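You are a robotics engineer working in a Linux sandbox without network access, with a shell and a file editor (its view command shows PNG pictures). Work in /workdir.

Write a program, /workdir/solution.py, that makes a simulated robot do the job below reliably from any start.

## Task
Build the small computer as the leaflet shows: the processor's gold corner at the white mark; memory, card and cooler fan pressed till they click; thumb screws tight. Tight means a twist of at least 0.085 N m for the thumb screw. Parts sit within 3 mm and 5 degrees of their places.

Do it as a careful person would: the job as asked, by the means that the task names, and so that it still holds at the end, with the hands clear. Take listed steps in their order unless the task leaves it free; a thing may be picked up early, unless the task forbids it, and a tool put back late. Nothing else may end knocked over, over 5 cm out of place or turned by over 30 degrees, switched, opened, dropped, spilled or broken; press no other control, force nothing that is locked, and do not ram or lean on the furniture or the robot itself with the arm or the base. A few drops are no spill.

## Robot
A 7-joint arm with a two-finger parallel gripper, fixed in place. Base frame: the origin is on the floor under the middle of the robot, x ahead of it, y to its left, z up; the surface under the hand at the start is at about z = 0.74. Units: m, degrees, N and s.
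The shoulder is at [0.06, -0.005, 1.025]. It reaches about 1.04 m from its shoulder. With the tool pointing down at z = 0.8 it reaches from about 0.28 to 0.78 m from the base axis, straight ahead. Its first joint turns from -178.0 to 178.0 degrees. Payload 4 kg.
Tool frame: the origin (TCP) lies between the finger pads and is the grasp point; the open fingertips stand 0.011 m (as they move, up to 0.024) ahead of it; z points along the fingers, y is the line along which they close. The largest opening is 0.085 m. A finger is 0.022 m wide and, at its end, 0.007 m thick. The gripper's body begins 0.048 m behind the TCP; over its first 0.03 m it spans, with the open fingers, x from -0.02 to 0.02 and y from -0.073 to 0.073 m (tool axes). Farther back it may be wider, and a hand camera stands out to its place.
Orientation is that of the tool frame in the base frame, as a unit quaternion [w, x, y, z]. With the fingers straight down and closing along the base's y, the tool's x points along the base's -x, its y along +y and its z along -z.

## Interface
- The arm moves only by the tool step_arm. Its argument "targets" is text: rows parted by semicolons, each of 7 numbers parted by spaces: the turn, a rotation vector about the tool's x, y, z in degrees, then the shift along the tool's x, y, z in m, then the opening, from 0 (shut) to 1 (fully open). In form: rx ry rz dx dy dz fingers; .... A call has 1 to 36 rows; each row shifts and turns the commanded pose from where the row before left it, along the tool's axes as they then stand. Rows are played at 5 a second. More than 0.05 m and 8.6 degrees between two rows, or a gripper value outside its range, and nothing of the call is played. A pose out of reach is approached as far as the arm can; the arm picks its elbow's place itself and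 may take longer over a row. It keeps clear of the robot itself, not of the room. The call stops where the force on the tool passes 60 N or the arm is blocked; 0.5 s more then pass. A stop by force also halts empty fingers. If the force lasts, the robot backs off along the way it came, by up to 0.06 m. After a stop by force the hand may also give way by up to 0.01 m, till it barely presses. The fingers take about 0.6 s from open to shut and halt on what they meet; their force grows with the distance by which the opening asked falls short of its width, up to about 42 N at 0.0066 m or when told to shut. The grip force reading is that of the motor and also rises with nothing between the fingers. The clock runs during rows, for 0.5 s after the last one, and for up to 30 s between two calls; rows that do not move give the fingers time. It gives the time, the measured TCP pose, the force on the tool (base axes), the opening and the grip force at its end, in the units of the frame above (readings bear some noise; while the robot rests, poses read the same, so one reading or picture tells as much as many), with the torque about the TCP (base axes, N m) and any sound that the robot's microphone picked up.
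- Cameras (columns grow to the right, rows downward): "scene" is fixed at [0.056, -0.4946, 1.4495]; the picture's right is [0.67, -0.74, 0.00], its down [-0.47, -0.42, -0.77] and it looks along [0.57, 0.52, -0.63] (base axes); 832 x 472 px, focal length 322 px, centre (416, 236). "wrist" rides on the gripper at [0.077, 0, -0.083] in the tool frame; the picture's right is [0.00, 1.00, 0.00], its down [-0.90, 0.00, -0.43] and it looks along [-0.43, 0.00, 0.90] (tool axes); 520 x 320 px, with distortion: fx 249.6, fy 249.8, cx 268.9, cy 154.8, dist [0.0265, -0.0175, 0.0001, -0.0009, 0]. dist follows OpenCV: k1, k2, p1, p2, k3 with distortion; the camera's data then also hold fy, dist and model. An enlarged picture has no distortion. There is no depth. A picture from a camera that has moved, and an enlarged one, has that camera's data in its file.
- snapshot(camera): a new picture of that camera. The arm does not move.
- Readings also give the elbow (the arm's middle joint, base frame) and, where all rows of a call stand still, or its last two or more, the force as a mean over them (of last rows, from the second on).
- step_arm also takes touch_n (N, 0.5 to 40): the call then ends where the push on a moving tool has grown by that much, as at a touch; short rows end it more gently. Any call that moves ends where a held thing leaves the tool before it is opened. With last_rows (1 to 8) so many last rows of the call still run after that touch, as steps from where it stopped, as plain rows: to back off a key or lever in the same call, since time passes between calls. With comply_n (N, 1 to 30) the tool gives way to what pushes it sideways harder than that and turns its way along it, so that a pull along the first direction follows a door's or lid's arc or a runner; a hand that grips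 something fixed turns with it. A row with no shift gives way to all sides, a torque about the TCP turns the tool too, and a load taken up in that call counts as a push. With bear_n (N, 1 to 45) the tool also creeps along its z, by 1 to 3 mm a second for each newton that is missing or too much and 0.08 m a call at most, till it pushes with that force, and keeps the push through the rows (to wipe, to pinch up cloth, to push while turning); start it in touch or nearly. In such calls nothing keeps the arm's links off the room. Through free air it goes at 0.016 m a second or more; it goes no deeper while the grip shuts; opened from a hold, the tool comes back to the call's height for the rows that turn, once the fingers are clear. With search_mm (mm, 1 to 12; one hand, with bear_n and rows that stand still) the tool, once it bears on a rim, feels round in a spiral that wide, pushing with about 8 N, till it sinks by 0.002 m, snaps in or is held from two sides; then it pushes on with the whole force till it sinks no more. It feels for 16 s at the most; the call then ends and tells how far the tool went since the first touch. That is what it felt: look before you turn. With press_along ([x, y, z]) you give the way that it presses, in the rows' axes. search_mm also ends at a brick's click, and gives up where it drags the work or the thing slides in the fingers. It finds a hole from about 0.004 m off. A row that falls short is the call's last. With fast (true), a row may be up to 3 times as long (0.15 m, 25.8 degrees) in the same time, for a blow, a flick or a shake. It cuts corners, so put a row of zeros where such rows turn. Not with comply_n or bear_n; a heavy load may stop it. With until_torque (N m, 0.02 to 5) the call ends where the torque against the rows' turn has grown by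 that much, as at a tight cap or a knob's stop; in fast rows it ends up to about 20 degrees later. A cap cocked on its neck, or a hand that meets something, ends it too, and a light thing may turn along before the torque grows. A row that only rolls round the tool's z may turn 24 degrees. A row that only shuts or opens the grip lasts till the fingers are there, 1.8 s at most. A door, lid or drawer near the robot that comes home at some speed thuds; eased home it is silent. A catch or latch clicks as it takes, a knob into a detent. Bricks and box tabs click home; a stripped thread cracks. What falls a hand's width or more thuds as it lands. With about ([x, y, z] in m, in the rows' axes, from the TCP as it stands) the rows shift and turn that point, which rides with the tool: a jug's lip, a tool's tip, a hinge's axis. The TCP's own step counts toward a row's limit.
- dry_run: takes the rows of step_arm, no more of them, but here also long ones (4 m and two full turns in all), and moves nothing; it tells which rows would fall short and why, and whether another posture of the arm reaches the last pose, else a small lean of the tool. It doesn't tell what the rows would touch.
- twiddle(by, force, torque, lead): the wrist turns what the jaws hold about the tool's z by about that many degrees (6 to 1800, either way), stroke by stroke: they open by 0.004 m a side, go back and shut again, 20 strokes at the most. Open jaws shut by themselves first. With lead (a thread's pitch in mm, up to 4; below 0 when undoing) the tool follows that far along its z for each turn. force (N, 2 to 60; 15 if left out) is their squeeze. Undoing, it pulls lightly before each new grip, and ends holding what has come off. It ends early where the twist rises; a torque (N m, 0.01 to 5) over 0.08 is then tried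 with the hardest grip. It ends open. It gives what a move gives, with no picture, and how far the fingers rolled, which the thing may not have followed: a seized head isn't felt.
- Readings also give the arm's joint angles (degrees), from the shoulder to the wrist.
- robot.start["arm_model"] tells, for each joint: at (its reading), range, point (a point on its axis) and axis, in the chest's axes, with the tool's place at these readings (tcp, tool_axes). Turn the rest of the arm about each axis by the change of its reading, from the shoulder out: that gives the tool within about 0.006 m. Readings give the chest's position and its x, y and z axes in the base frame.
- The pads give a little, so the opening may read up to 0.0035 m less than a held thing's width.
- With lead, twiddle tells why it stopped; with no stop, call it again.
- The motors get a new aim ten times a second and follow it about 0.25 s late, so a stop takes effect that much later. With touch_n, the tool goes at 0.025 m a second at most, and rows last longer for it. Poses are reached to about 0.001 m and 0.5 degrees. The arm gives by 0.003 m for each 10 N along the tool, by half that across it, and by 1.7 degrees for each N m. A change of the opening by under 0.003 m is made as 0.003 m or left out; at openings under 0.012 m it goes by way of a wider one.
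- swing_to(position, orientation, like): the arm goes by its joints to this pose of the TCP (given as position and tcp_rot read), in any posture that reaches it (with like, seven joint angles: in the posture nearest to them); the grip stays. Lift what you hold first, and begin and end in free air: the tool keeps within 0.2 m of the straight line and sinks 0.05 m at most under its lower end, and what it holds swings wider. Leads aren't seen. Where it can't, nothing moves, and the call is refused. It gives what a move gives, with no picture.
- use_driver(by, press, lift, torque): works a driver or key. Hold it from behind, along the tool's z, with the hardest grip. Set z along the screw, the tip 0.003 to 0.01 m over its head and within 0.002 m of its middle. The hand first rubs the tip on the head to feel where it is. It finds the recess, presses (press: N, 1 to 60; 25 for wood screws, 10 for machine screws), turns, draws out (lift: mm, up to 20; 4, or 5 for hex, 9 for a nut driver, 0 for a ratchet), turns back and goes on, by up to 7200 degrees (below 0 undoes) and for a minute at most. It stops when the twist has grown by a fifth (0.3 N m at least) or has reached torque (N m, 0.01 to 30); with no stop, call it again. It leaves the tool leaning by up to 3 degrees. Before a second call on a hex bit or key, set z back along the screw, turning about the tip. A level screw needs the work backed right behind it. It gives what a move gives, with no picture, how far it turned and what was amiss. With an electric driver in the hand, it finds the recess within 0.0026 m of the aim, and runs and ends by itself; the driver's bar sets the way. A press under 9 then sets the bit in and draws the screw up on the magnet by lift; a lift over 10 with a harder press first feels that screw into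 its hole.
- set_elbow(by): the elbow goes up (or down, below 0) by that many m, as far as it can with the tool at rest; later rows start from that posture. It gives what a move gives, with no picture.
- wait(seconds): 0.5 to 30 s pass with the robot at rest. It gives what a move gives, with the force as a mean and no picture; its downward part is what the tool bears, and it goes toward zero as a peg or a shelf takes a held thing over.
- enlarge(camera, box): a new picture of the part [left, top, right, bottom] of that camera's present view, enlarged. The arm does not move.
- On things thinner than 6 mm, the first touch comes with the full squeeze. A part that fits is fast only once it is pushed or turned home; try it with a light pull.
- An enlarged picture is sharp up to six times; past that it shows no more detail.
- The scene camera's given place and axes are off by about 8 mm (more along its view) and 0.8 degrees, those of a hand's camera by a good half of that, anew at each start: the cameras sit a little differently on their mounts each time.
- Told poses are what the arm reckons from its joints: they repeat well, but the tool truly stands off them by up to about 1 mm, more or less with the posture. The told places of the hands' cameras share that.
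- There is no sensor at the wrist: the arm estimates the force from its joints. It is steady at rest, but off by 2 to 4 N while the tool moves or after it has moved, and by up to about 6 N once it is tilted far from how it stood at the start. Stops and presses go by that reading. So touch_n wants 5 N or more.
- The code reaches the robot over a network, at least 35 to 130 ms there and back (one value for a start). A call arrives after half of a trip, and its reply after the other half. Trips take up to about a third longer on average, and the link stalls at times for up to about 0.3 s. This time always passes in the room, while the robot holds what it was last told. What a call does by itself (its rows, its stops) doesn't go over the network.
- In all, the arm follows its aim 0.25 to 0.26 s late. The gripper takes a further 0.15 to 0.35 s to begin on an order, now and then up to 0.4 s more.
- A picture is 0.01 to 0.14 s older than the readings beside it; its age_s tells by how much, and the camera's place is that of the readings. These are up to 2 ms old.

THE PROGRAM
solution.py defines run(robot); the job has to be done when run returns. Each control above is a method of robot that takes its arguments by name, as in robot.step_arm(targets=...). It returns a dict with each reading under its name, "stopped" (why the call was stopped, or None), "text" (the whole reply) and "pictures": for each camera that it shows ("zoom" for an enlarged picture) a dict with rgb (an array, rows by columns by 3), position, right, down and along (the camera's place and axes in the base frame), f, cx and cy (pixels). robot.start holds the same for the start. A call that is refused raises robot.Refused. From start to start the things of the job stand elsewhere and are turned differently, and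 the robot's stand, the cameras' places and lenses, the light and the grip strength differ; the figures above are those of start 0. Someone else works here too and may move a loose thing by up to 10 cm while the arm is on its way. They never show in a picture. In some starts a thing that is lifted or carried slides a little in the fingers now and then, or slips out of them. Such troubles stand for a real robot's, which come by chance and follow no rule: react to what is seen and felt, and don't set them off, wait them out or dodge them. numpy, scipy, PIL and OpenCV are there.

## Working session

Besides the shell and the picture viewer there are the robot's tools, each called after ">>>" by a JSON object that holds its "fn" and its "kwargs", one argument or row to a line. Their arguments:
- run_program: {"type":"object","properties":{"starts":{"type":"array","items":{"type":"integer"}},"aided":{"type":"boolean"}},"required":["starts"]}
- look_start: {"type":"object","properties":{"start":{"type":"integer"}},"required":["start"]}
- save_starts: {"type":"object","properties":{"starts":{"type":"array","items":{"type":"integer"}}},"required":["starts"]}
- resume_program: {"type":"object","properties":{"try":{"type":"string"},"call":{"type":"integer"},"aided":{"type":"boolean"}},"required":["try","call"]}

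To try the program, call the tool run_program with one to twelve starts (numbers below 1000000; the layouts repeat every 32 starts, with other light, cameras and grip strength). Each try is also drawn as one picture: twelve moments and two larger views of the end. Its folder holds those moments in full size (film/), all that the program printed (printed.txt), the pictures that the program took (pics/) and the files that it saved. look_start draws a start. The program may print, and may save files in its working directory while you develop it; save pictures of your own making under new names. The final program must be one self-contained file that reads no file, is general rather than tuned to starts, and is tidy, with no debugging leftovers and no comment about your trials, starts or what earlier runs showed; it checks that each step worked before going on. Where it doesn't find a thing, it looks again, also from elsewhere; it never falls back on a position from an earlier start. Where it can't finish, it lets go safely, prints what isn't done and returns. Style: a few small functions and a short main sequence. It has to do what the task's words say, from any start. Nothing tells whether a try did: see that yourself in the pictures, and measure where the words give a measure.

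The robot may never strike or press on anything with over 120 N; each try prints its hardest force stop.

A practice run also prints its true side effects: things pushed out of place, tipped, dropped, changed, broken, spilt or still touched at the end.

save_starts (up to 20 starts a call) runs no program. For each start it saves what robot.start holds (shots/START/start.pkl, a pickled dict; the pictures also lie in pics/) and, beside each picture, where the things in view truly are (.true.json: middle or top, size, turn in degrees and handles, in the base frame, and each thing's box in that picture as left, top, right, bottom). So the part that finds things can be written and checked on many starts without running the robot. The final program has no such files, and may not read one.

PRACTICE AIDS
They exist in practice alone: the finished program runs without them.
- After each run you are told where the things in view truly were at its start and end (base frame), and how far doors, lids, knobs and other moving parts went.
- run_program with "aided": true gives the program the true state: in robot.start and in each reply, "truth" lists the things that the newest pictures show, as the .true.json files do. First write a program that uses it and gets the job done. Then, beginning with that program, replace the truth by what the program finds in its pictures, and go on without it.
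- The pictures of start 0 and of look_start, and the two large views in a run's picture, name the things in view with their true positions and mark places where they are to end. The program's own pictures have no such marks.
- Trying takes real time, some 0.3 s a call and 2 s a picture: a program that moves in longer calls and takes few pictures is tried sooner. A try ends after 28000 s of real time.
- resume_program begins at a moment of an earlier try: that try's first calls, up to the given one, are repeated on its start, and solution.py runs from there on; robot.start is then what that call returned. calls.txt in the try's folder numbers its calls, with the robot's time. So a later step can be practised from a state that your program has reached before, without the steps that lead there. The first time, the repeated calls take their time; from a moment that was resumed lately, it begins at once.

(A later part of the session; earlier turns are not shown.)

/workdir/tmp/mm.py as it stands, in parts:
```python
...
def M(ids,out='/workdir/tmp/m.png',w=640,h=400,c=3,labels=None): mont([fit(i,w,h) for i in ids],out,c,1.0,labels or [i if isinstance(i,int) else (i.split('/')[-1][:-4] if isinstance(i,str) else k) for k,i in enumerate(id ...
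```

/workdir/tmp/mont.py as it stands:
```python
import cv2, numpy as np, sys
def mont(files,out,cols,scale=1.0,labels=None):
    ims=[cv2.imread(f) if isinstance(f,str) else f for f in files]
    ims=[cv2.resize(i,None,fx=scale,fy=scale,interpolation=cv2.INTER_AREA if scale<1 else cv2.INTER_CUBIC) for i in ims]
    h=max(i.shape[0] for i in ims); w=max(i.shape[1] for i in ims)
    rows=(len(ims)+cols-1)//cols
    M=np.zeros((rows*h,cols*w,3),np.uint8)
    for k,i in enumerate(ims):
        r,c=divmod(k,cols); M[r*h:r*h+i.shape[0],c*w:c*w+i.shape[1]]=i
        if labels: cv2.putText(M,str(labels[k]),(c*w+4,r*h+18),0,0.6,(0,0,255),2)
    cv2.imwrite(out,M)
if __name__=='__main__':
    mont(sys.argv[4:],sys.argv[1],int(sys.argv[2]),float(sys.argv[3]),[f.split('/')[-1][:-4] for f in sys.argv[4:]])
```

```bash
cd /workdir && cat runs/011_start15/log.txt | cut -c1-420 | tail -n +121; cat runs/011_start15/printed.txt
```

```text
  c89 127s go<move<align 3  [265.3 236.6 793.8] F [0.3, -0.3, 0.7] M [-0.1, -0.21, 0.26] w 26.5 g 0.0 j3,7 [-27.3, -36.0]  mean force: [0.17, -0.38, 0.75] | joints allow a turn about the tool's z of: [250.0, -250.0]
  c90 129s grip<pick<install 3  [265.2 236.6 793.8] F [0.2, -0.5, 0.7] M [-0.08, -0.23, 0.25] w 13.9 g 41.7 j3,7 [-27.3, -36.0]  mean force: [0.19, -0.41, 0.72] | joints allow a turn about the tool's z of: [250.0, -250.0]
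  c91 131s shift<pick<install 8  [264.9 236.2 819.1] F [0.3, 0.0, -1.5] M [-0.15, -0.05, 0.22] w 13.9 g 41.8 j3,7 [-33.5, -33.5]  joints allow a turn about the tool's z of: [250.0, -250.0]
  c92 135s go<move<travel 15  [247.4 464.3 830.2] F [0.7, -0.5, 0.0] M [-0.07, -0.12, 0.25] w 13.9 g 41.7 j3,7 [-39.4, -21.0]  mean force: [0.46, -0.53, -0.65] | joints allow a turn about the tool's z of: [230.0, -220.0]
  c93 136s place<install<install 2  [247.5 464.4 830.3] F [0.6, -0.4, 0.0] M [-0.09, -0.12, 0.25] w 13.9 g 42.1 j3,7 [-39.4, -21.0]  mean force: [0.61, -0.47, 0.0] | joints allow a turn about the tool's z of: [230.0, -220.0]
   fit#46 measure_held d [-1.16 -0.29  0.74 -0.37  0.62  0.74] m 0.46 cpu 0.1
   fit#47 measure_case d [-0.11 -0.35  0.33  0.   -0.    0.02] m 0.67 cpu 0.3
  c96 138s go<move<align 4  [247.9 464.8 808.2] F [0.2, -0.9, 0.4] M [-0.16, -0.09, 0.38] w 13.9 g 41.9 j3,7 [-38.3, -20.7]  mean force: [0.08, -0.8, 0.42] | joints allow a turn about the tool's z of: [230.0, -220.0]
  c97 139s go<move<align 3  [247.9 464.8 808.5] F [-0.8, -0.6, 0.2] M [-0.22, -0.26, 0.33] w 13.9 g 41.8 j3,7 [-38.2, -21.1]  mean force: [-0.75, -0.56, 0.09] | joints allow a turn about the tool's z of: [230.0, -220.0]
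  c98 140s go<move<align 3  [247.9 464.8 808.3] F [-0.5, 0.0, 0.2] M [-0.28, -0.21, 0.34] w 13.9 g 41.7 j3,7 [-38.3, -20.7]  mean force: [-0.46, 0.03, 0.23] | joints allow a turn about the tool's z of: [230.0, -220.0]
  c99 141s go<move<align 3  [246.9 465.2 807.3] F [0.5, -0.7, -0.1] M [-0.05, 0.03, 0.3] w 13.9 g 41.6 j3,7 [-40.2, -21.7]  mean force: [0.33, -0.7, 0.0] | joints allow a turn about the tool's z of: [230.0, -220.0]
  c100 142s go<move<align 3  [248.3 465.3 808.6] F [0.7, -0.9, -0.6] M [-0.07, 0.04, 0.16] w 13.9 g 42.0 j3,7 [-39.8, -22.2]  mean force: [0.64, -0.8, -0.57] | joints allow a turn about the tool's z of: [230.0, -220.0]
  c101 145s shift<place<install 12 {'touch_n': 7} [247.5 463.7 800.4] F [0.4, -0.2, 0.8] M [-0.12, -0.12, 0.29] w 13.9 g 42.1 j3,7 [-39.1, -22.7] STOP stopped in row 9: the force on the tool changed by as much as was asked; the commanded pose now lies on the row's line, as far along as the tool got joints allow a turn about the tool's z of: [230.0, -220.0] | stopped in row 9: the force on the tool changed by as much 
depth [ 1.24 -0.97  3.23 -0.06 -0.43 29.82]
  c102 206s twiddle 1 {'by': 1800, 'force': 15, 'torque': 0.1, 'lead': 1.0} [247.7 463.2 797.9] F [1.1, -0.1, -0.9] M [-0.13, -0.01, 0.12] w 20.4 g 0.1 j3,7 [37.1, -172.9]  mean force: [1.06, -0.15, -0.77] | fingers rolled: 930.0 | strokes: 6
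turned [  -0.11    0.87    0.7    -1.05   -2.5  -179.77]
  c103 277s twiddle 1 {'by': 1800, 'force': 15, 'torque': 0.1, 'lead': 1.0} [247.3 463.1 795.6] F [0.8, 0.4, 1.1] M [-0.3, 0.04, 0.15] w 21.1 g 0.0 j3,7 [38.5, -171.7]  mean force: [0.73, 0.37, 0.97] | fingers rolled: 900.0 | strokes: 6
turned [ -0.54   0.71  -1.6    1.48   2.12 179.9 ]
  c104 316s twiddle 1 {'by': 1800, 'force': 15, 'torque': 0.1, 'lead': 1.0} [247.2 463.4 795.9] F [-0.3, -0.2, -0.3] M [-0.21, -0.15, 0.18] w 21.1 g 0.0 j3,7 [17.3, -104.7] STOP the twist at the wrist rose to the torque asked for mean force: [-0.33, -0.17, -0.34] | fingers rolled: 329.0 | strokes: 4 | stopped: the twist at the wrist rose to the torque asked for
turned [ -2.12  -0.29  -1.26  -0.9   -0.43 -98.19]
  c105 317s grip<place<install 3  [247.2 463.4 795.9] F [-0.3, -0.2, -0.3] M [-0.23, -0.14, 0.17] w 21.1 g 0.1 j3,7 [17.3, -104.7]  mean force: [-0.36, -0.2, -0.32] | joints allow a turn about the tool's z of: [100.0, -350.0]
  c106 319s shift<place<install 7  [247.4 463.7 821.5] F [1.1, -0.4, -0.1] M [-0.02, 0.03, 0.15] w 21.1 g 0.1 j3,7 [18.2, -105.6]  joints allow a turn about the tool's z of: [100.0, -340.0]
  c107 321s go<move<place 6  [247.1 463.3 866. ] F [0.0, -0.8, 0.7] M [-0.03, -0.13, 0.29] w 85.3 g 0.1 j3,7 [19.3, -107.0]  mean force: [0.08, -1.04, 0.58] | joints allow a turn about the tool's z of: [100.0, -340.0]
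   fit#48 measure_case d [-0.46  0.18  0.27  0.    0.   -0.28] m 0.67 cpu 0.3
   fit#49 place d [ 0.77 -1.13 -0.79 -0.3  -0.45 -0.63] m 0.71 cpu 0.1
result [ 0.77 -1.13 -0.79 -0.3  -0.45 -0.63] 0.71
END real 351 cpu 15
```

```bash
cd /workdir && cat src/c_vision.py src/d_detect.py
```

```text
# ---------------------------------------------------------------- measuring in pictures

def camera_pose(data):
    pose = frame(*1000 * np.array(data["position"]))
    pose[:3, :3] = Rotation.from_matrix(np.c_[data["right"], data["down"], data["along"]]).as_matrix()
    return pose


class Picture:
    """An undistorted picture, with the camera's pose as told and as corrected by its mount."""

    def __init__(self, data, mount, blockers=()):
        self.rgb = data["rgb"].astype(np.float32)
        self.focal, self.centre = data["f"], np.array([data["cx"], data["cy"]]) - 0.5
        self.told = camera_pose(data)
        self.pose, self.blockers = self.told @ mount, list(blockers)

    def pixels(self, points):
        """Where points, given in the camera's frame, appear."""
        return self.centre + self.focal * points[..., :2] / np.maximum(points[..., 2:], 1.0)

    def rays(self, pixels):
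        return np.c_[(pixels - self.centre) / self.focal, np.ones(len(pixels))]

    def inside(self, pixels, margin):
        return ((pixels > margin) & (pixels < np.array(self.rgb.shape[1::-1]) - 1 - margin)).all(-1)


def sampled(image, pixels):
    pixels = pixels.astype(np.float32)
    return cv2.remap(image, pixels[..., 0], pixels[..., 1], cv2.INTER_LINEAR, borderMode=cv2.BORDER_REPLICATE)


def trace(things, camera, rays):
    """Depth, shaded colour and normal of what each ray meets first among (solids, pose) pairs."""
    depth, colour, normal = np.full(len(rays), np.inf), np.tile(TABLE, (len(rays), 1)), np.zeros((len(rays), 3))
    for solids, pose in things:
        eye = inv(pose) @ camera
        along = rays @ eye[:3, :3].T
        for solid in solids:
            slope = along @ solid.normals.T + 1e-12
            reach = (solid.limits - solid.normals @ eye[:3, 3]) / slope
            entries = np.where(slope < 0, reach, -np.inf)
            entry = entries.max(1)
            hit = (entry > 0) & (entry < depth) & (entry < np.where(slope > 0, reach, np.inf).min(1))
            depth[hit] = entry[hit]
            normal[hit] = solid.normals[entries[hit].argmax(1)] @ pose[:3, :3].T
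            colour[hit] = solid.colour * (0.7 + 0.3 * normal[hit, 2:])
    return depth, colour, normal


Outline = namedtuple("Outline", "picture points across contrast")


def outline(picture, solids, pose, around=(), spacing=7.0):
    """Points on the edges that a part shows, with the direction and colour step across each."""
    view = inv(picture.pose) @ pose
    starts, ends = (np.concatenate([getattr(s, end) for s in solids]) for end in ("starts", "ends"))
    span = picture.pixels(moved(view, ends)) - picture.pixels(moved(view, starts))
    length = norm(span, axis=1) + 1e-6
    count = np.minimum(np.diff(np.floor(np.cumsum(np.r_[0, length]) / spacing)), 150).astype(int)
    edge = np.repeat(np.arange(len(count)), count)
    share = (np.arange(len(edge)) - np.repeat(np.cumsum(count) - count, count) + 0.5) / count[edge]
    points = starts[edge] + (ends - starts)[edge] * share[:, None]
    across = (span[:, ::-1] * [1, -1] / length[:, None])[edge]
    seen = moved(view, points)
    pixels = picture.pixels(seen)
    things = [(solids, pose), *around]
    keep = np.flatnonzero(picture.inside(pixels, 4))
    keep = keep[trace(things + picture.blockers, picture.pose, picture.rays(pixels[keep]))[0] > seen[keep, 2] - 0.2]
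    (_, left, facing), (_, right, other) = (
        trace(things, picture.pose, picture.rays(pixels[keep] + side * across[keep])) for side in (-1.2, 1.2))
    step = np.log(right / left)
    shows = (norm(step, axis=1) > 0.1) | (norm(facing - other, axis=1) > 0.7)
    contrast = (right - left) / (norm(right - left, axis=1)[:, None] + 1e-6) * (norm(step, axis=1) > 0.75)[:, None]
    return Outline(picture, points[keep][shows], across[keep][shows], contrast[shows])


def edge_strength(step, contrast):
    """How strong a colour step is; where the model foretells its sign, only that sign counts."""
    return np.where(contrast.any(-1), np.maximum((step * contrast).sum(-1), 0), norm(step, axis=-1))


def edge_scores(line, pixels, blur):
    """For each row of candidate pixels, the summed evidence that the outline lies there."""
    image = line.picture.rgb
    smooth = cv2.GaussianBlur(image, (0, 0), blur)
    ahead, behind = (sampled(smooth, pixels + side * blur * line.across) for side in (1, -1))
    strength = edge_strength(ahead - behind, line.contrast.astype(np.float32)) / ((ahead + behind).mean(-1) + 40)
    return (strength / (strength + 0.12)).sum(1)


def edge_gaps(line, pixels, reach):
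    """How far across the outline the best edge near each point lies, and how much it counts."""
    steps = np.arange(-np.ceil(2 * reach) - 1.5, np.ceil(2 * reach) + 2)
    smooth = cv2.GaussianBlur(line.picture.rgb, (0, 0), 0.7)
    path = pixels[:, None] + steps[:, None] * line.across[:, None]
    profile = np.mean([sampled(smooth, path + k * line.across[:, None, ::-1] * [1, -1]) for k in (-1.5, 0, 1.5)], 0)
    strength = edge_strength(np.diff(profile, axis=1), line.contrast[:, None])
    before, middle, after = strength[:, :-2], strength[:, 1:-1], strength[:, 2:]
    gaps = steps[1:-2] + 0.5 + 0.5 * (before - after) / np.minimum(before - 2 * middle + after, -1e-6)
    clear = middle / (profile[:, 1:-2].mean(-1) + 40)
    weight = (middle > before) * (middle >= after) * clear ** 2 / (clear ** 2 + 0.03 ** 2) * np.exp(-(gaps / reach) ** 2)
    best = (np.arange(len(pixels)), weight.argmax(1))
    return np.where(weight[best] > 0, gaps[best], 0), weight[best]


def rates(project, values):
    """The change of projected pixels for each of the values."""
    here = project(values)
    return np.stack([(project(values + 0.01 * unit) - here) / 0.01 for unit in np.eye(len(values))], -1)


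def refine(lines, projections, spread, reaches=(3, 2, 1.5, 1.2, 1.2)):
    """Values, with the prior spread given, that bring the outlines onto edges; and the share that matches."""
    values = np.zeros(len(spread))
    for reach in reaches:
        matrix = np.diag(1 / np.maximum(spread, 1e-4) ** 2)
        pull, weights = -matrix @ values, []
        for line, project in zip(lines, projections):
            gaps, weight = edge_gaps(line, project(values), reach)
            rate = np.einsum("nij,ni->nj", rates(project, values), line.across)
            matrix += rate.T @ (rate * weight[:, None])
            pull += rate.T @ (gaps * weight)
            weights.append(weight)
        values = values + np.linalg.solve(matrix, pull)
    return values, np.mean(np.concatenate(weights))


def search(lines, projections, spread):
    """The values within the spread that score best, by ever finer random sampling."""
    zero, random = np.zeros(len(spread)), np.random.default_rng(0)
    linear = [(project(zero), rates(project, zero)) for project in projections]
    swing = max(np.sqrt(((rate * spread) ** 2).sum((1, 2)).mean()) for _, rate in linear)
    best, scale = zero[None], 1.0
    while scale == 1.0 or scale * swing > 3:
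        count = 1500 if scale == 1.0 else 500
        tries = np.r_[best, best[random.integers(len(best), size=count)]
                      + random.uniform(-1, 1, (count, len(spread))) * spread * scale]
        tries = np.clip(tries, -1.3 * spread, 1.3 * spread)
        scores = 0
        for line, (pixels, rate) in zip(lines, linear):
            few = slice(None, None, 1 + len(pixels) // 300)
            thin = Outline(line.picture, *(part[few] for part in line[1:]))
            scores += few.step * edge_scores(thin, pixels[few] + np.einsum("nij,kj->kni", rate[few], tries),
                                             max(1.0, scale * swing / 10))
        best, scale = tries[np.argsort(-scores)[:12]], scale / 2.5
    return best[0]


def fit(pictures, solids, pose, spread, around=()):
    """The pose of a part near the given one, and the share of its edges that the pictures confirm.

    The spread tells how far off the pose may be along and about each of the part's own axes.
    """
    spread = np.array(spread, float)
    for stage in ("wide", "narrow", "fine"):
        lines = [line for line in (outline(p, solids, pose, around) for p in pictures) if len(line.points) > 8]
        if not lines:
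            return pose, 0.0
        projections = [lambda values, line=line, view=inv(line.picture.pose) @ pose:
                       line.picture.pixels(moved(view @ frame(*values), line.points)) for line in lines]
        if stage == "fine":
            values, match = refine(lines, projections, np.minimum(spread, 1.0))
        else:
            values = search(lines, projections, spread if stage == "wide" else spread / 5)
        pose = pose @ frame(*values)
    return pose, match


def calibrate(sightings, mount):
    """Where the camera truly sits on the hand, from (picture, solids, pose, fixed) sightings of one thing and the pads."""
    marks = []
    for picture, solids, pose, fixed in sightings:
        points = outline(picture, solids, pose, spacing=40).points
        marks.append((picture, points, picture.pixels(moved(inv(picture.pose) @ pose, points)), pose if fixed is None else fixed))
    loose = [k for k, sighting in enumerate(sightings) if sighting[3] is None]

    def misses(values):
        camera, shifts = mount @ frame(*values[:6]), values[12:].reshape(-1, 6)
        poses = {k: marks[loose[0]][3] @ frame(*values[6:12]) @ frame(*shift) for k, shift in zip(loose, shifts)}
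        errors = [(picture.pixels(moved(inv(picture.told @ camera) @ poses.get(k, pose), points)) - pixels).ravel()
                  * 5 / np.sqrt(len(points)) for k, (picture, points, pixels, pose) in enumerate(marks)]
        level = (marks[loose[0]][3] @ frame(*values[6:12]))[:2, 2] / 0.001
        return np.concatenate([*errors, (shifts / [0.3, 0.3, 0.3, 0.05, 0.05, 0.05]).ravel(), level])

    return mount @ frame(*least_squares(misses, np.zeros(12 + 6 * len(loose)), loss="soft_l1").x[:6])


# ---------------------------------------------------------------- finding things on the table

CELL, LEVEL = 2.5, 6.0


def tone(rgb):
    """Colours in a scale where hue counts more than brightness."""
    logs = np.log(np.asarray(rgb, np.float32) + 20)
    return logs - 0.5 * logs.mean(-1, keepdims=True)


def pixel_grid(low, high, count):
    return np.stack(np.meshgrid(*np.linspace(low, high, count).T), -1).reshape(-1, 2)


def top_outline(solids):
    """Some 150 points on the edges that a thing shows from above, and the direction across each."""
    size = np.abs(corners(solids)).max()
    view = Picture(dict(rgb=np.zeros((400, 400, 3)), f=190 * 2e4 / size, cx=200, cy=200, position=[0, 0, 20],
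                        right=[1, 0, 0], down=[0, -1, 0], along=[0, 0, -1]), frame())
    line = outline(view, solids, frame(), spacing=3)
    few = np.linspace(0, len(line.points) - 1, 150).astype(int)
    return line.points[few], np.degrees(np.arctan2(-line.across[few, 1], line.across[few, 0]))


class Chart:
    """The edges that several pictures show over a rectangle of the table, height by height."""

    def __init__(self, pictures, origin, size):
        self.pictures, self.origin, self.layers = pictures, origin, {}
        self.columns, self.rows = (int(side / CELL) for side in size)
        self.images = []
        for picture in pictures:
            size = picture.rgb.shape[1::-1]
            hidden = trace(picture.blockers, picture.pose, picture.rays(pixel_grid([0, 0], size, 80)))[0] < np.inf
            clear = cv2.erode(1 - hidden.reshape(80, 80).astype(np.float32), None, borderValue=0)
            self.images.append(np.dstack([np.log(cv2.GaussianBlur(picture.rgb, (0, 0), 0.6) + 30), cv2.resize(clear, size)]))

    def layer(self, level):
        """For each of twelve directions, how well the pictures agree on an edge at this height."""
        if level not in self.layers:
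            total, seen = 0, 0.3
            for picture, image in zip(self.pictures, self.images):
                view = inv(picture.pose) @ self.origin @ frame(z=level * LEVEL)
                lens = np.c_[np.diag([picture.focal] * 2 + [0])[:, :2], [*picture.centre, 1]]
                flat = cv2.warpPerspective(image, lens @ (view[:3, [0, 1, 3]] * [CELL / 2, CELL / 2, 1]),
                                           (2 * self.columns, 2 * self.rows), flags=cv2.INTER_LINEAR | cv2.WARP_INVERSE_MAP)
                dx, dy = (cv2.Sobel(flat, -1, *order)[..., :3] for order in ((1, 0), (0, 1)))
                field = cv2.GaussianBlur(np.dstack([(dx * dx - dy * dy) @ np.ones(3, np.float32),
                                                    (2 * dx * dy) @ np.ones(3, np.float32)]), (0, 0), 0.7)[::2, ::2]
                weight = flat[::2, ::2, 3:] ** 4
                total, seen = total + weight * field / (norm(field, axis=2, keepdims=True) + 0.5), seen + weight
            turn = np.radians(30 * np.arange(12))
            self.layers[level] = np.moveaxis(total / seen @ [np.cos(turn), np.sin(turn)] * 100, 2, 0).astype(np.int16)
        return self.layers[level]

    def candidates(self, solids, taken, count):
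        """The likeliest poses of a thing, away from the (solids, pose) pairs already taken."""
        points, across = top_outline(solids)
        radius, levels = norm(points[:, :2], axis=1).max(), np.round(points[:, 2] / LEVEL).astype(int)
        rim = int(radius / CELL) + 2
        cells = np.stack(np.meshgrid(np.arange(self.columns), np.arange(self.rows), [0]), -1).reshape(-1, 3) * CELL
        free = np.ones((self.rows, self.columns), np.uint8)
        for other, pose in taken:
            footprint = moved(inv(self.origin) @ pose, corners(other))[:, :2] / CELL
            cv2.fillConvexPoly(free, cv2.convexHull(footprint.round().astype(np.int32)), 0)
        layers = {level: np.pad(self.layer(level) * free, ((0, 0), (rim, rim), (rim, rim))) for level in set(levels)}
        yaws = np.linspace(0, 360, 4 * int(max(radius, 40) / 2.5), endpoint=False)
        scores = np.zeros((len(yaws), self.rows, self.columns), np.int16)
        for score, yaw in zip(scores, yaws):
            spots = np.round(moved(frame(rz=yaw), points)[:, :2] / CELL).astype(int) + rim
            for (x, y), level, direction in zip(spots, levels, np.round((across + yaw) / 15).astype(int) % 12):
                score += layers[level][direction, y:y + self.rows, x:x + self.columns]
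        best = scores.max(0)
        peaks = np.flatnonzero(best == cv2.dilate(best, np.ones((9, 9))))
        return [self.origin @ frame(*cells[k], rz=yaws[scores.reshape(len(yaws), -1)[:, k].argmax()])
                for k in peaks[np.argsort(-best.flat[peaks])[:count]]]


def colour_error(picture, solids, pose):
    """How much the colours in a picture differ from those of a thing in this pose, light and shade aside."""
    extent = picture.pixels(moved(inv(picture.pose) @ pose, corners(solids)))
    middle, half = (extent.max(0) + extent.min(0)) / 2, np.ptp(extent, axis=0) * 0.55
    pixels = pixel_grid(middle - half, middle + half, 90)
    depth, colour, normal = trace([(solids, pose)], picture.pose, picture.rays(pixels))
    keep = picture.inside(pixels, 1) & (depth < trace(picture.blockers, picture.pose, picture.rays(pixels))[0])
    if keep.sum() < 200:
        return np.inf
    error = tone(sampled(cv2.GaussianBlur(picture.rgb, (0, 0), 1.5), pixels[None, keep])[0]) - tone(colour[keep])
    error -= np.median(error, 0)
    faces = np.unique(normal[keep].round(1), axis=0, return_inverse=True)[1].ravel()
    for face in range(faces.max() + 1):
        error[faces == face] -= np.clip(np.median(error[faces == face], 0), -0.15, 0.15)
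    return np.minimum((error ** 2).sum(1), 0.5).mean()
```

```bash
cd /workdir && cat src/e_motion.py src/f_bench.py
```

```text
# ---------------------------------------------------------------- the arm

FULL_OPENING, REACH = 85.3, 714.0
CAMERA_TILT = 25.4
STILL = np.zeros(6)


class Trouble(Exception):
    """A step did not work."""


def hand_pose(point, heading, pitch=0.0):
    """The tool pointing down, its camera towards the heading, pitched about the closing line."""
    return frame(*point, rz=heading) @ frame(rx=180) @ frame(ry=pitch)


def raised(pose, height):
    return frame(z=height) @ pose


def pose_terms(tool):
    """The tool's position, the level rotation vector by which it leans, and its heading without that lean."""
    axis = np.cross([0, 0, -1], tool[:3, 2])
    lean = axis / (norm(axis) + 1e-12) * np.degrees(np.arctan2(norm(axis), -tool[2, 2]))
    return np.r_[tool[:3, 3], lean, yaw_of(frame(0, 0, 0, *-lean) @ tool)]


def wrist_of(tool):
    return moved(tool, [0, 0, -309.5])


def wrist_roll(tool):
    """About the angle of the last joint in this pose, with the elbow up."""
    return wrapped(pose_terms(tool)[6] - bearing(wrist_of(tool)))


class Arm:
    """Moves the tool, takes pictures and keeps the latest readings."""

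    def __init__(self, robot):
        self.robot, self.opening, self.clicked = robot, FULL_OPENING, False
        self.read(robot.start)
        self.lens = robot.start["pictures"]["wrist"]
        self.camera, self.mount = inv(self.tool) @ camera_pose(self.lens), frame()

    def read(self, reply):
        self.reply, self.stopped = reply, reply["stopped"]
        self.tool = frame(*1000 * np.array(reply["position"]))
        self.tool[:3, :3] = Rotation.from_quat(np.roll(reply["tcp_rot"], -1)).as_matrix()
        self.width = 1000 * reply["gripper_width"]
        self.clicked |= "click" in reply["text"]

    def play(self, steps, **options):
        """Plays steps, each the six offsets in the tool's frame, until one stops."""
        rows = [" ".join("%.6f" % value for value in (*step[3:], *step[:3] / 1000, self.opening / FULL_OPENING))
                for step in steps]
        for first in range(0, len(rows), 36):
            self.read(self.robot.step_arm(targets=";".join(rows[first:first + 36]), **options))
            if self.stopped:
                return

    def go(self, *goals, pace=36.0, rest=2, **options):
        """Goes straight from goal to goal, turning the way that keeps the last joint within its range."""
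        poses, roll = [self.tool], self.reply["joint angles"][6]
        for goal in goals:
            start = pose_terms(poses[-1])
            change = pose_terms(goal) - start
            change[6] = wrapped(change[6])
            roll += change[6] - wrapped(bearing(wrist_of(goal)) - bearing(wrist_of(poses[-1])))
            if abs(roll) > 180 and abs(change[6]) > 15:
                change[6], roll = change[6] - 360 * np.sign(roll), wrapped(roll)
            count = int(np.ceil(max(norm(change[:3]) / pace, (norm(change[3:6]) + abs(change[6])) / 6.5, 0.1)))
            share = np.arange(1, count + 1) / count
            poses += [frame(*terms[:6]) @ hand_pose([0, 0, 0], terms[6])
                      for terms in start + np.outer(share - 0.04 * np.sin(2 * np.pi * share), change)]
        self.play([offsets(inv(a) @ b) for a, b in zip(poses, poses[1:])] + [STILL] * rest, **options)

    def move(self, *goals, **options):
        """Goes through free air."""
        self.go(*goals, **options)
        if self.stopped or norm((self.tool - goals[-1])[:3, 3]) > 8:
            raise Trouble("the arm did not get where it should")

    def align(self, goal):
        """Goes through free air and takes out what the joints' friction leaves over."""
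        for _ in range(5):
            self.move(goal, pace=12.0)
            if (np.abs(offsets(inv(goal) @ self.tool)) < 0.25).all():
                return

    def shift(self, vector, pace, rest=1, **options):
        """Shifts the commanded pose by a vector in the base frame."""
        count = int(np.ceil(norm(vector) / pace + 1e-6))
        self.play([np.r_[self.tool[:3, :3].T @ vector / count, 0, 0, 0]] * count + [STILL] * rest, **options)

    def grip(self, opening):
        self.opening = min(opening, FULL_OPENING)
        self.play([STILL] * 3)

    def swing(self, goal):
        """Goes by the joints to the goal, and arrives with the elbow up."""
        quaternion = np.roll(Rotation.from_matrix(goal[:3, :3]).as_quat(), 1)
        self.read(self.robot.swing_to(position=list(goal[:3, 3] / 1000), orientation=list(quaternion),
                                      like=[bearing(goal[:3, 3]), 20, 0, 80, 0, 80, wrist_roll(goal)]))

    def look(self, solids=None, pose=None, margin=8.0):
        """A picture of the hand camera, enlarged on the thing if one is given."""
        size = np.array(self.lens["rgb"].shape[1::-1])
        low, high = np.zeros(2), size
        if solids:
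            seen = moved(inv(self.tool @ self.camera @ self.mount) @ pose, corners(solids))
            pixels = [self.lens["cx"], self.lens["cy"]] + self.lens["f"] * seen[:, :2] / np.maximum(seen[:, 2:], 1)
            low, high = np.clip([pixels.min(0) - margin, pixels.max(0) + margin], 0, size)
        half = max(*(high - low) / size, 0.17) * size / 2
        middle = np.clip((low + high) / 2, half, size - half)
        reply = self.robot.enlarge(camera="wrist", box=[int(round(v)) for v in (*middle - half, *middle + half)])
        picture = Picture(reply["pictures"]["zoom"], self.mount)
        self.tool = picture.told @ inv(self.camera)
        picture.blockers = [(hand(self.width), self.tool)]
        return picture


# ---------------------------------------------------------------- the bench

LOOK_Z, CARRY_Z, LANE_Y = 1045.0, 845.0, 20.0
SURVEY_SPOTS = ((-360, -70), (-140, -130), (100, -130), (340, -130), (470, 0), (300, 100), (-60, 60))


def view_pose(spot, target=None):
    """The tool high over the bench, its camera near the spot and looking straight down or at the target."""
    heading = bearing(spot)
    outward = frame(rz=heading)[:3, 0]
    radius = np.clip((spot - SHOULDER) @ outward, 360, 750)
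    tilt = 0 if target is None else np.degrees(np.arctan2((target - SHOULDER) @ outward - radius, 400)) - 5
    return hand_pose([*(SHOULDER + (radius - 34) * outward)[:2], LOOK_Z], heading, CAMERA_TILT + tilt)


class Bench:
    """What is known of the case, the parts built into it, and the kit round it."""

    def __init__(self, arm):
        self.arm, self.case, self.leaflet = arm, None, None
        self.built = [("case", CASE, frame())]
        self.lots, self.seats = {}, {name: list(kind.seats) for name, kind in KINDS.items()}

    def assembly(self):
        return [solid for _, solids, pose in self.built for solid in placed(solids, pose)]

    def lot_solids(self, name):
        """A stand with the parts still on it."""
        return KINDS[name].stand + [solid for seat in self.seats[name] for solid in placed(KINDS[name].solids, seat)]

    def things(self, but=None):
        """All that stands on the table, as (solids, pose) pairs."""
        lots = [(self.lot_solids(name), pose) for name, pose in self.lots.items() if name != but and self.lot_solids(name)]
        return [(self.assembly(), self.case), (LEAFLET_SPACE, self.leaflet), *lots]

    def travel(self, goal, below=25.0):
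        """Carries the tool, and what reaches so far below it, over the kit and in front of the leaflet."""
        height = max(CARRY_Z + below, min(self.arm.tool[2, 3], goal[2, 3]))
        ends = [raised(pose, max(height - pose[2, 3], 0)) for pose in (self.arm.tool, goal)]
        lane = [frame(*self.case[:3, 1] * min(LANE_Y - moved(inv(self.case), pose[:3, 3])[1], 0)) @ pose for pose in ends]
        self.arm.move(ends[0], *(lane if height < LOOK_Z - 10 else []), ends[1], goal)


def sight_pads(arm):
    """The open pads as the camera shows them."""
    solids, picture = pads(arm.width), arm.look()
    picture.blockers = []
    pose, _ = fit([picture], solids, arm.tool, [12, 12, 14, 0, 0, 0])
    picture = arm.look(solids, pose, 20)
    picture.blockers = []
    pose, match = fit([picture], solids, pose, [3, 3, 3, 0.6, 0.6, 0.6])
    return (picture, solids, pose, arm.tool), match


def find_case(arm):
    """Looks round from near the robot till the case is in view."""
    first = bearing(arm.tool[:3, 3])
    arm.move(raised(arm.tool, 1100 - arm.tool[2, 3]))
    for turn in (0, 35, -35, 70, -70, 15, -15):
        heading = np.clip(first, 20, 55) + turn
        spot = SHOULDER + moved(frame(rz=heading), [380, 0, 70])
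        (arm.move if turn else arm.swing)(hand_pose(spot, heading, CAMERA_TILT + 10))
        arm.grip(FULL_OPENING)
        (picture, _, seen, tool), match = sight_pads(arm)
        if match > 0.55:
            arm.mount = arm.mount @ inv(picture.pose) @ frame(*(tool - seen)[:3, 3]) @ picture.pose
        picture = arm.look()
        chart = Chart([picture], frame(*SHOULDER[:2], TABLE_Z, rz=heading - 90) @ frame(-450, 250), (900, 500))
        for pose in chart.candidates(placed(CASE, frame(z=8)), [], 2):
            pose, match = fit([picture], CASE, pose @ frame(z=8), [5, 5, 5, 0.5, 0.5, 2])
            if match > 0.45:
                return pose
    raise Trouble("the case was not found")


def calibrate_camera(arm, case):
    """Finds the camera's true place on the hand by looking at the pads, and at the case from several sides."""
    sightings, pad_sightings = [], []
    for x, y, turn, pitch in ((0, -60, 0, 25), (90, -20, -70, 10), (0, 10, 0, 0), (-90, -20, 70, 10), (0, -60, 0, 25)):
        arm.move(hand_pose(moved(case, [x, y, 190]), yaw_of(case) + 90 + turn, pitch), rest=4)
        picture = arm.look(CASE, case)
        pose, match = fit([picture], CASE, case, [5, 5, 5, 0.7, 0.7, 1])
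        if match > 0.45:
            sightings.append((picture, CASE, pose, None))
        sighting, match = sight_pads(arm)
        if match > 0.6:
            pad_sightings.append(sighting)
    if len(sightings) < 3 or not pad_sightings:
        raise Trouble("the hand camera could not be calibrated")
    arm.mount = calibrate(sightings + pad_sightings, arm.mount)
    pose, _ = fit([arm.look(CASE, case)], CASE, case, [5, 5, 5, 0.7, 0.7, 1])
    return frame(*pose[:3, 3], rz=yaw_of(pose))


def survey(bench):
    """Looks over the whole bench and notes where the leaflet and the kit stand."""
    arm, pictures = bench.arm, []
    arm.move(raised(arm.tool, LOOK_Z - arm.tool[2, 3]))
    for x, y in SURVEY_SPOTS:
        arm.move(view_pose(moved(bench.case, [x, y, 0])))
        pictures.append(arm.look())
    behind = [bench.case @ frame(x, y, -8) for x in (-70, 0, 50) for y in (240, 310)]
    bench.leaflet, _ = max((fit(pictures, LEAFLET, pose, [60, 50, 0, 0, 0, 16]) for pose in behind), key=lambda f: f[1])
    chart = Chart(pictures, bench.case @ frame(-600, -280, -8), (1300, 680))
    bench.lots = {}
    for name in KINDS:
        solids = bench.lot_solids(name)
        if solids:
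            found = chart.candidates(solids, bench.things(), 1)[0]
            nearest = sorted(pictures, key=lambda picture: norm((picture.pose - found)[:2, 3]))[:3]
            bench.lots[name], _ = fit(nearest, solids, found, [3, 3, 0, 0, 0, 3])


def inspect(bench, name):
    """Looks at a stand or part from the side that tells which way round it is; tells whether it is there."""
    arm, kind, solids, pose = bench.arm, KINDS[name], bench.lot_solids(name), bench.lots[name]
    spots = [moved(bench.case, [-60, -60, 0]) * 0.2 + pose[:3, 3] * 0.8] if kind.side is None else [
        moved(pose @ frame(rz=kind.side), [side * 210, 0, 0]) for side in BOTH]
    spot = min(spots, key=lambda spot: norm(spot - moved(bench.case, [100, -100, 0])))
    bench.travel(view_pose(spot, pose[:3, 3]))
    picture = arm.look(solids, pose, 15)
    picture.blockers += bench.things(but=name)
    fits = [fit([picture], solids, pose @ frame(rz=turn), [5, 5, 0, 0, 0, 4])
            for turn in range(0, 360 // kind.symmetry, 90 if name == "processor" else 180)]
    bench.lots[name], match = min(fits, key=lambda found: colour_error(picture, solids, found[0]) / (found[1] + 0.01))
    return match > 0.4
```

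```bash
cd /workdir && cat src/g_steps.py dev/wrap.py build.sh
```

```text
# ---------------------------------------------------------------- picking and placing

Plan = namedtuple("Plan", "hold width opening turn")


def clearance(widths, tool, things):
    """The gap between the hand, at each of these openings, and the things."""
    solids = CAMERAS + [solid for width in widths for solid in hand(width)]
    near = [solid for others, pose in things for solid in placed(others, inv(tool) @ pose)
            if distance(np.array([[0, 0, z] for z in (0, -80, -160)]), [solid]) < 120]
    return min(distance(edge_points(solids), near), distance(corners(near), solids) if near else np.inf)


def holds(kind):
    """All ways to hold a part, as (cost, the tool in the part's frame, width)."""
    for grip in kind.grips:
        for heading, depth, slide, pitch in product(grip.headings, grip.depths, range(-grip.slide, grip.slide + 1, 10),
                                                    range(-grip.pitch, grip.pitch + 1, 5)):
            lean = np.radians(pitch)
            middle = [slide + (depth / 2) * np.tan(lean), 0, 11 * abs(np.sin(lean)) - depth]
            tool = frame(*grip.point, rz=heading) @ hand_pose(middle, 0, pitch) @ frame(z=-fingertip(grip.width))
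            yield abs(pitch) / 8 + (slide / 15) ** 2 + (grip.depths[0] - depth) / 4, tool, grip.width


def plan_grip(bench, kind, pose, others, goal):
    """The plainest hold that the arm can reach, with room for the hand, both at the part and at its goal."""
    options = []
    for (cost, hold, width), turn in product(holds(kind), range(0, 360, 360 // kind.symmetry)):
        tools = pose @ hold, goal @ frame(rz=turn) @ hold
        if all(norm(wrist_of(raised(tool, 50)) - SHOULDER) < REACH for tool in tools):
            options.append((cost + sum((wrist_roll(tool) / 130) ** 4 for tool in tools), len(options), hold, width, turn, tools))
    table, best = (TABLE_TOP, frame()), (-np.inf, None)
    for cost, _, hold, width, turn, tools in sorted(options):
        if -cost < best[0]:
            break
        for spare in (12, 5):
            opening = max(width + spare, 13)
            gap = clearance((width, opening), tools[0], [table, *others])
            if gap > 0.5:
                gap = min(gap, 1.5 + clearance((width, max(width + 4, 13)), tools[1], bench.things()[:2]))
            merit = -cost - 2 * max(3 - gap, 0) - (spare < 12)
            if gap > 0.5 and merit > best[0]:
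                best = merit, Plan(hold, width, opening, turn)
    if best[1] is None:
        raise Trouble("there is no way to take hold of it")
    return best[1]


def goal_of(bench, step):
    return bench.case @ next(pose for name, _, pose in bench.built if name == step.host) @ step.place


def pick(bench, step):
    """Takes the next part of the step's kind; gives the plan and the part's pose in the hand."""
    arm, name, kind = bench.arm, step.kind, KINDS[step.kind]
    if not inspect(bench, name):
        survey(bench)
        raise Trouble("it is not where it was")
    lot = bench.lots[name]
    seat = min(bench.seats[name], key=lambda seat: norm((lot @ seat)[:3, 3] - SHOULDER))
    left = [other for other in bench.seats[name] if other is not seat]
    beside = [(kind.stand + [solid for other in left for solid in placed(kind.solids, other)], lot)]
    pose = lot @ seat
    plan = plan_grip(bench, kind, pose, bench.things(but=name) + beside, goal_of(bench, step))
    arm.opening = plan.opening + 20
    bench.travel(raised(pose @ plan.hold, 45))
    arm.play([STILL] * 2)
    picture = arm.look(kind.solids, pose, 12)
    picture.blockers += bench.things(but=name)
    pose, match = fit([picture], kind.solids, pose, [3, 3, 0.3, 0.1, 0.1, 2], beside)
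    if match < 0.4:
        survey(bench)
        raise Trouble("it is not where it was")
    tool = pose @ plan.hold
    arm.opening = plan.opening
    arm.align(raised(tool, 25))
    arm.go(raised(tool, 2), pace=5.0, touch_n=8)
    if arm.stopped:
        raise Trouble("the fingers met something")
    arm.align(tool)
    held = inv(arm.tool) @ pose
    arm.grip(0)
    if abs(arm.width - plan.width + 1.5) > 3:
        raise Trouble("the fingers did not close on it")
    arm.shift([0, 0, 25], 4.0)
    bench.seats[name] = left
    return plan, held


def measure_held(arm, solids, held):
    picture = arm.look(solids, arm.tool @ held)
    pose, match = fit([picture], placed(solids, held), arm.tool, [2, 1, 2, 1, 2, 1])
    return inv(arm.tool) @ pose @ held, match


def measure_case(bench, near, blockers=()):
    """Corrects the case's pose by a picture of what is built near a pose."""
    picture = bench.arm.look([box(-90, 90, -90, 90, 0, 1, GREY)], near)
    picture.blockers += blockers
    pose, match = fit([picture], bench.assembly(), bench.case, [2, 2, 0.5, 0, 0, 0.4])
    if match > 0.35:
        bench.case = pose
    return picture


def place(bench, step, plan, held):
    arm, solids = bench.arm, KINDS[step.kind].solids

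    def tool_for(height):
        return raised(goal_of(bench, step) @ frame(rz=plan.turn) @ inv(held), height)

    below = arm.tool[2, 3] - moved(arm.tool @ held, corners(solids))[:, 2].min()
    bench.travel(tool_for(step.entry + 25), below)
    arm.play([STILL] * 2)
    held, match = measure_held(arm, solids, held)
    if match < 0.35:
        raise Trouble("it is not in the hand")
    measure_case(bench, goal_of(bench, step), [(solids, arm.tool @ held)])
    arm.align(tool_for(step.entry + 2))
    arm.clicked = False
    arm.shift([0, 0, -step.entry - 4], 1.2, touch_n=7)
    note("depth", offsets(inv(goal_of(bench, step)) @ arm.tool @ held))
    if step.fastening == "click":
        for push in (20, 32, 44):
            arm.play([STILL] * 6, bear_n=push, press_along=list(-arm.tool[2, :3]))
            note("press", push, offsets(inv(goal_of(bench, step)) @ arm.tool @ held))
            if arm.clicked:
                break
    if step.fastening == "screw":
        for _ in range(3):
            arm.read(arm.robot.twiddle(by=1800, force=15, torque=0.1, lead=1.0))
            note("turned", offsets(inv(goal_of(bench, step)) @ arm.tool @ held))
            if arm.stopped or "tight" in arm.reply["text"]:
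                break
    arm.grip(max(plan.width + 4, 13) + 4 * (step.fastening == "screw"))
    arm.shift([0, 0, 25], 5.0)
    arm.opening = FULL_OPENING
    arm.move(raised(arm.tool, 45), rest=4)
    goal = goal_of(bench, step) @ frame(rz=plan.turn)
    measure_case(bench, goal, [(solids, goal)])
    goal = goal_of(bench, step) @ frame(rz=plan.turn)
    pose, match = fit([arm.look(solids, goal)], solids, goal, [2, 2, 2, 1, 1, 1], [(bench.assembly(), bench.case)])
    note("result", offsets(inv(goal) @ pose), match)
    bench.built.append((step.kind, solids, inv(bench.case) @ pose))


def prepare(robot):
    arm = Arm(robot)
    bench = Bench(arm)
    bench.case = calibrate_camera(arm, find_case(arm))
    survey(bench)
    return bench


def install(bench, step):
    place(bench, step, *pick(bench, step))


def run(robot):
    bench = prepare(robot)
    for step in STEPS:
        install(bench, step)


# ======== DEV ONLY ========
import os, sys, time, pickle, traceback, inspect as _insp, json
np.set_printoptions(suppress=True, linewidth=220, precision=2)
cv2.setNumThreads(1)
_L = {'f': None, 'n': 0, 'pic': 0, 'truth': {}, 't': 0}
def note(*a):
    if _L['f'] is None: _L['f'] = open('log.txt', 'w')
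    print(*[np.round(x, 2) if isinstance(x, (float, np.ndarray, np.floating)) else x for x in a], file=_L['f'], flush=True)
_fit = fit
def fit(pictures, solids, pose, spread, around=()):
    t = time.process_time(); q, m = _fit(pictures, solids, pose, spread, around); who = _insp.stack()[1].function
    if who.startswith('<'): who = _insp.stack()[2].function
    _L['pic'] += 1
    note('   fit#%d' % _L['pic'], who, 'd', offsets(inv(pose) @ q), 'm', m, 'cpu %.1f' % (time.process_time() - t))
    if len(pictures) == 1:
        p = pictures[0]; l = outline(p, solids, q, around, 6); im = p.rgb[..., ::-1].astype(np.uint8).copy()
        if len(l.points):
            uv = p.pixels(moved(inv(p.pose) @ q, l.points)); g, w = edge_gaps(l, uv, 1.2)
            for u, k in zip(uv, w): cv2.circle(im, (int(u[0] * 16), int(u[1] * 16)), 13, (0, 255, 0) if k > .4 else (255, 0, 255), -1, cv2.LINE_AA, 4)
        os.makedirs('fits', exist_ok=True); cv2.imwrite('fits/%03d.jpg' % _L['pic'], im)
        pk = dict(p.__dict__); pk['rgb'] = p.rgb.astype(np.uint8)
        tup = lambda S: [tuple(s) for s in S]
        pk['blockers'] = [(tup(S), w) for S, w in p.blockers]
        pickle.dump((pk, tup(solids), pose, spread, [(tup(S), w) for S, w in around], q, m), open('fits/%03d.pkl' % _L['pic'], 'wb'))
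    return q, m
_ce = colour_error
def colour_error(*a):
    e = _ce(*a); note('   colour_error %.4f' % e); return e
_pg = plan_grip
def plan_grip(*a):
    t = time.process_time(); p = _pg(*a); note('   plan', pose_terms(p.hold), p[1:], 'cpu %.1f' % (time.process_time() - t)); return p
class Spy:
    def __init__(s, robot): s.robot = robot; s.start = robot.start; s.Refused = robot.Refused
    def __getattr__(s, name):
        def call(**k):
            who = [f.function for f in _insp.stack()[1:6]]
            r = getattr(s.robot, name)(**k); _L['n'] += 1
            for t in r.get('truth') or []: _L['truth'][(t['name'], tuple(np.round(t['centre'], 2)))] = t
            if name != 'enlarge':
                _L['t'] = r.get('time', _L['t']); extra = {a: b for a, b in k.items() if a not in ('targets', 'position', 'orientation', 'like', 'press_along')}
                odd = [l for l in r['text'].split('\n') if not l.split(':')[0] in ('time', 'position', 'tcp_rot', 'wrist_force', 'moment', 'gripper_width', 'grasp_force', 'joint angles', 'elbow', 'chest position', 'chest axes')]
                note('  c%d' % _L['n'], '%.0fs' % _L['t'], name if name != 'step_arm' else '<'.join(w for w in who[1:4]), len(k.get('targets', '').split(';')), extra or '', 1000 * np.array(r['position']), 'F', r['wrist_force'], 'M', r['moment'], 'w %.1f' % (1000 * r['gripper_width']), 'g', r['grasp_force'], 'j3,7', r['joint angles'][2::4], ('STOP ' + str(r['stopped'])) if r['stopped'] else '', ' | '.join(odd)[:600])
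            return r
        return call
def _save(bench, k):
    a = bench.arm
    pickle.dump(dict(k=k, n=_L['n'], camera=a.camera, mount=a.mount, lens=a.lens, opening=a.opening,
                     bench={key: v for key, v in bench.__dict__.items() if key not in ('arm', 'built')}, built=[(n, p) for n, _, p in bench.built]), open('state%02d.pkl' % k, 'wb'))
_prepare, _install = prepare, install
def prepare(robot):
    if CFG.get('resume'):
        st = pickle.load(open(CFG['resume'], 'rb')); a = Arm.__new__(Arm); a.robot, a.clicked = robot, False
        a.read(robot.wait(seconds=0.5)); a.camera, a.mount, a.lens, a.opening = st['camera'], st['mount'], st['lens'], st['opening']
        bench = Bench(a); bench.__dict__.update(st['bench']); bench.built = [(n, CASE if n == 'case' else KINDS[n].solids, p) for n, p in st['built']]
        _L['n'] += st['n']; del STEPS[:st['k']]; _L['k'] = st['k']
    else:
        bench = _prepare(robot); _L['k'] = 0
        note('mount', offsets(bench.arm.mount), 'case', offsets(bench.case), 'leaflet', offsets(inv(bench.case) @ bench.leaflet))
        for n, p in bench.lots.items(): note('  lot', n, offsets(p)[[0, 1, 5]])
    if 'count' in CFG: del STEPS[CFG['count']:]
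    return bench
def install(bench, step):
    _save(bench, _L['k']); note('== step', _L['k'], step.kind, 'after call', _L['n'], 'cpu %.0f' % time.process_time()); _L['k'] += 1
    r = _install(bench, step); _save(bench, _L['k']); return r
_run = run
def run(robot):
    t = time.time()
    try: _run(Spy(robot))
    except Exception as e:
        note(traceback.format_exc()); print('EXC', repr(e), 'step', _L.get('k'))
    note('END real %.0f cpu %.0f' % (time.time() - t, time.process_time())); pickle.dump(_L['truth'], open('truth.pkl', 'wb'))
#!/bin/bash
# build.sh final | build.sh '{cfg}'
cd /workdir; cat src/[a-z]_*.py > solution.py
if [ "$1" != final ]; then echo "CFG = ${1:-dict()}" >> solution.py; cat dev/wrap.py >> solution.py; fi
python -c "import ast;ast.parse(open('solution.py').read())"
```

```bash
cd /workdir && cat tmp/mm.py; ls runs/011_start15/film; tail -5 runs/011_start15/calls.txt; python -c "
import sys; sys.path.insert(0,'tmp')
from mm import M
M(['runs/011_start15/fits/%03d.jpg'%k for k in (39,40,41,43,45,46,47,48,49)])
"
```

```text
import sys; sys.path.insert(0,'/workdir/tmp')
from mont import *
def fit(im,w,h):
    if isinstance(im,int): im=cv2.imread(f'/workdir/tmp/v{im:02d}.png')
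    if isinstance(im,str): im=cv2.imread(im)
    s=min(w/im.shape[1],h/im.shape[0]); return cv2.resize(im,None,fx=s,fy=s,interpolation=cv2.INTER_AREA if s<1 else cv2.INTER_CUBIC)
def M(ids,out='/workdir/tmp/m.png',w=640,h=400,c=3,labels=None): mont([fit(i,w,h) for i in ids],out,c,1.0,labels or [i if isinstance(i,int) else (i.split('/')[-1][:-4] if isinstance(i,str) else k) for k,i in enumerate(ids)])
00_0s.png
01_14s.png
02_33s.png
03_44s.png
04_63s.png
05_75s.png
06_94s.png
07_104s.png
08_118s.png
09_135s.png
10_277s.png
11_321s.png
105 317.1 s step_arm
106 319.0 s step_arm
107 320.8 s step_arm
108 320.9 s enlarge
109 321.3 s enlarge
```

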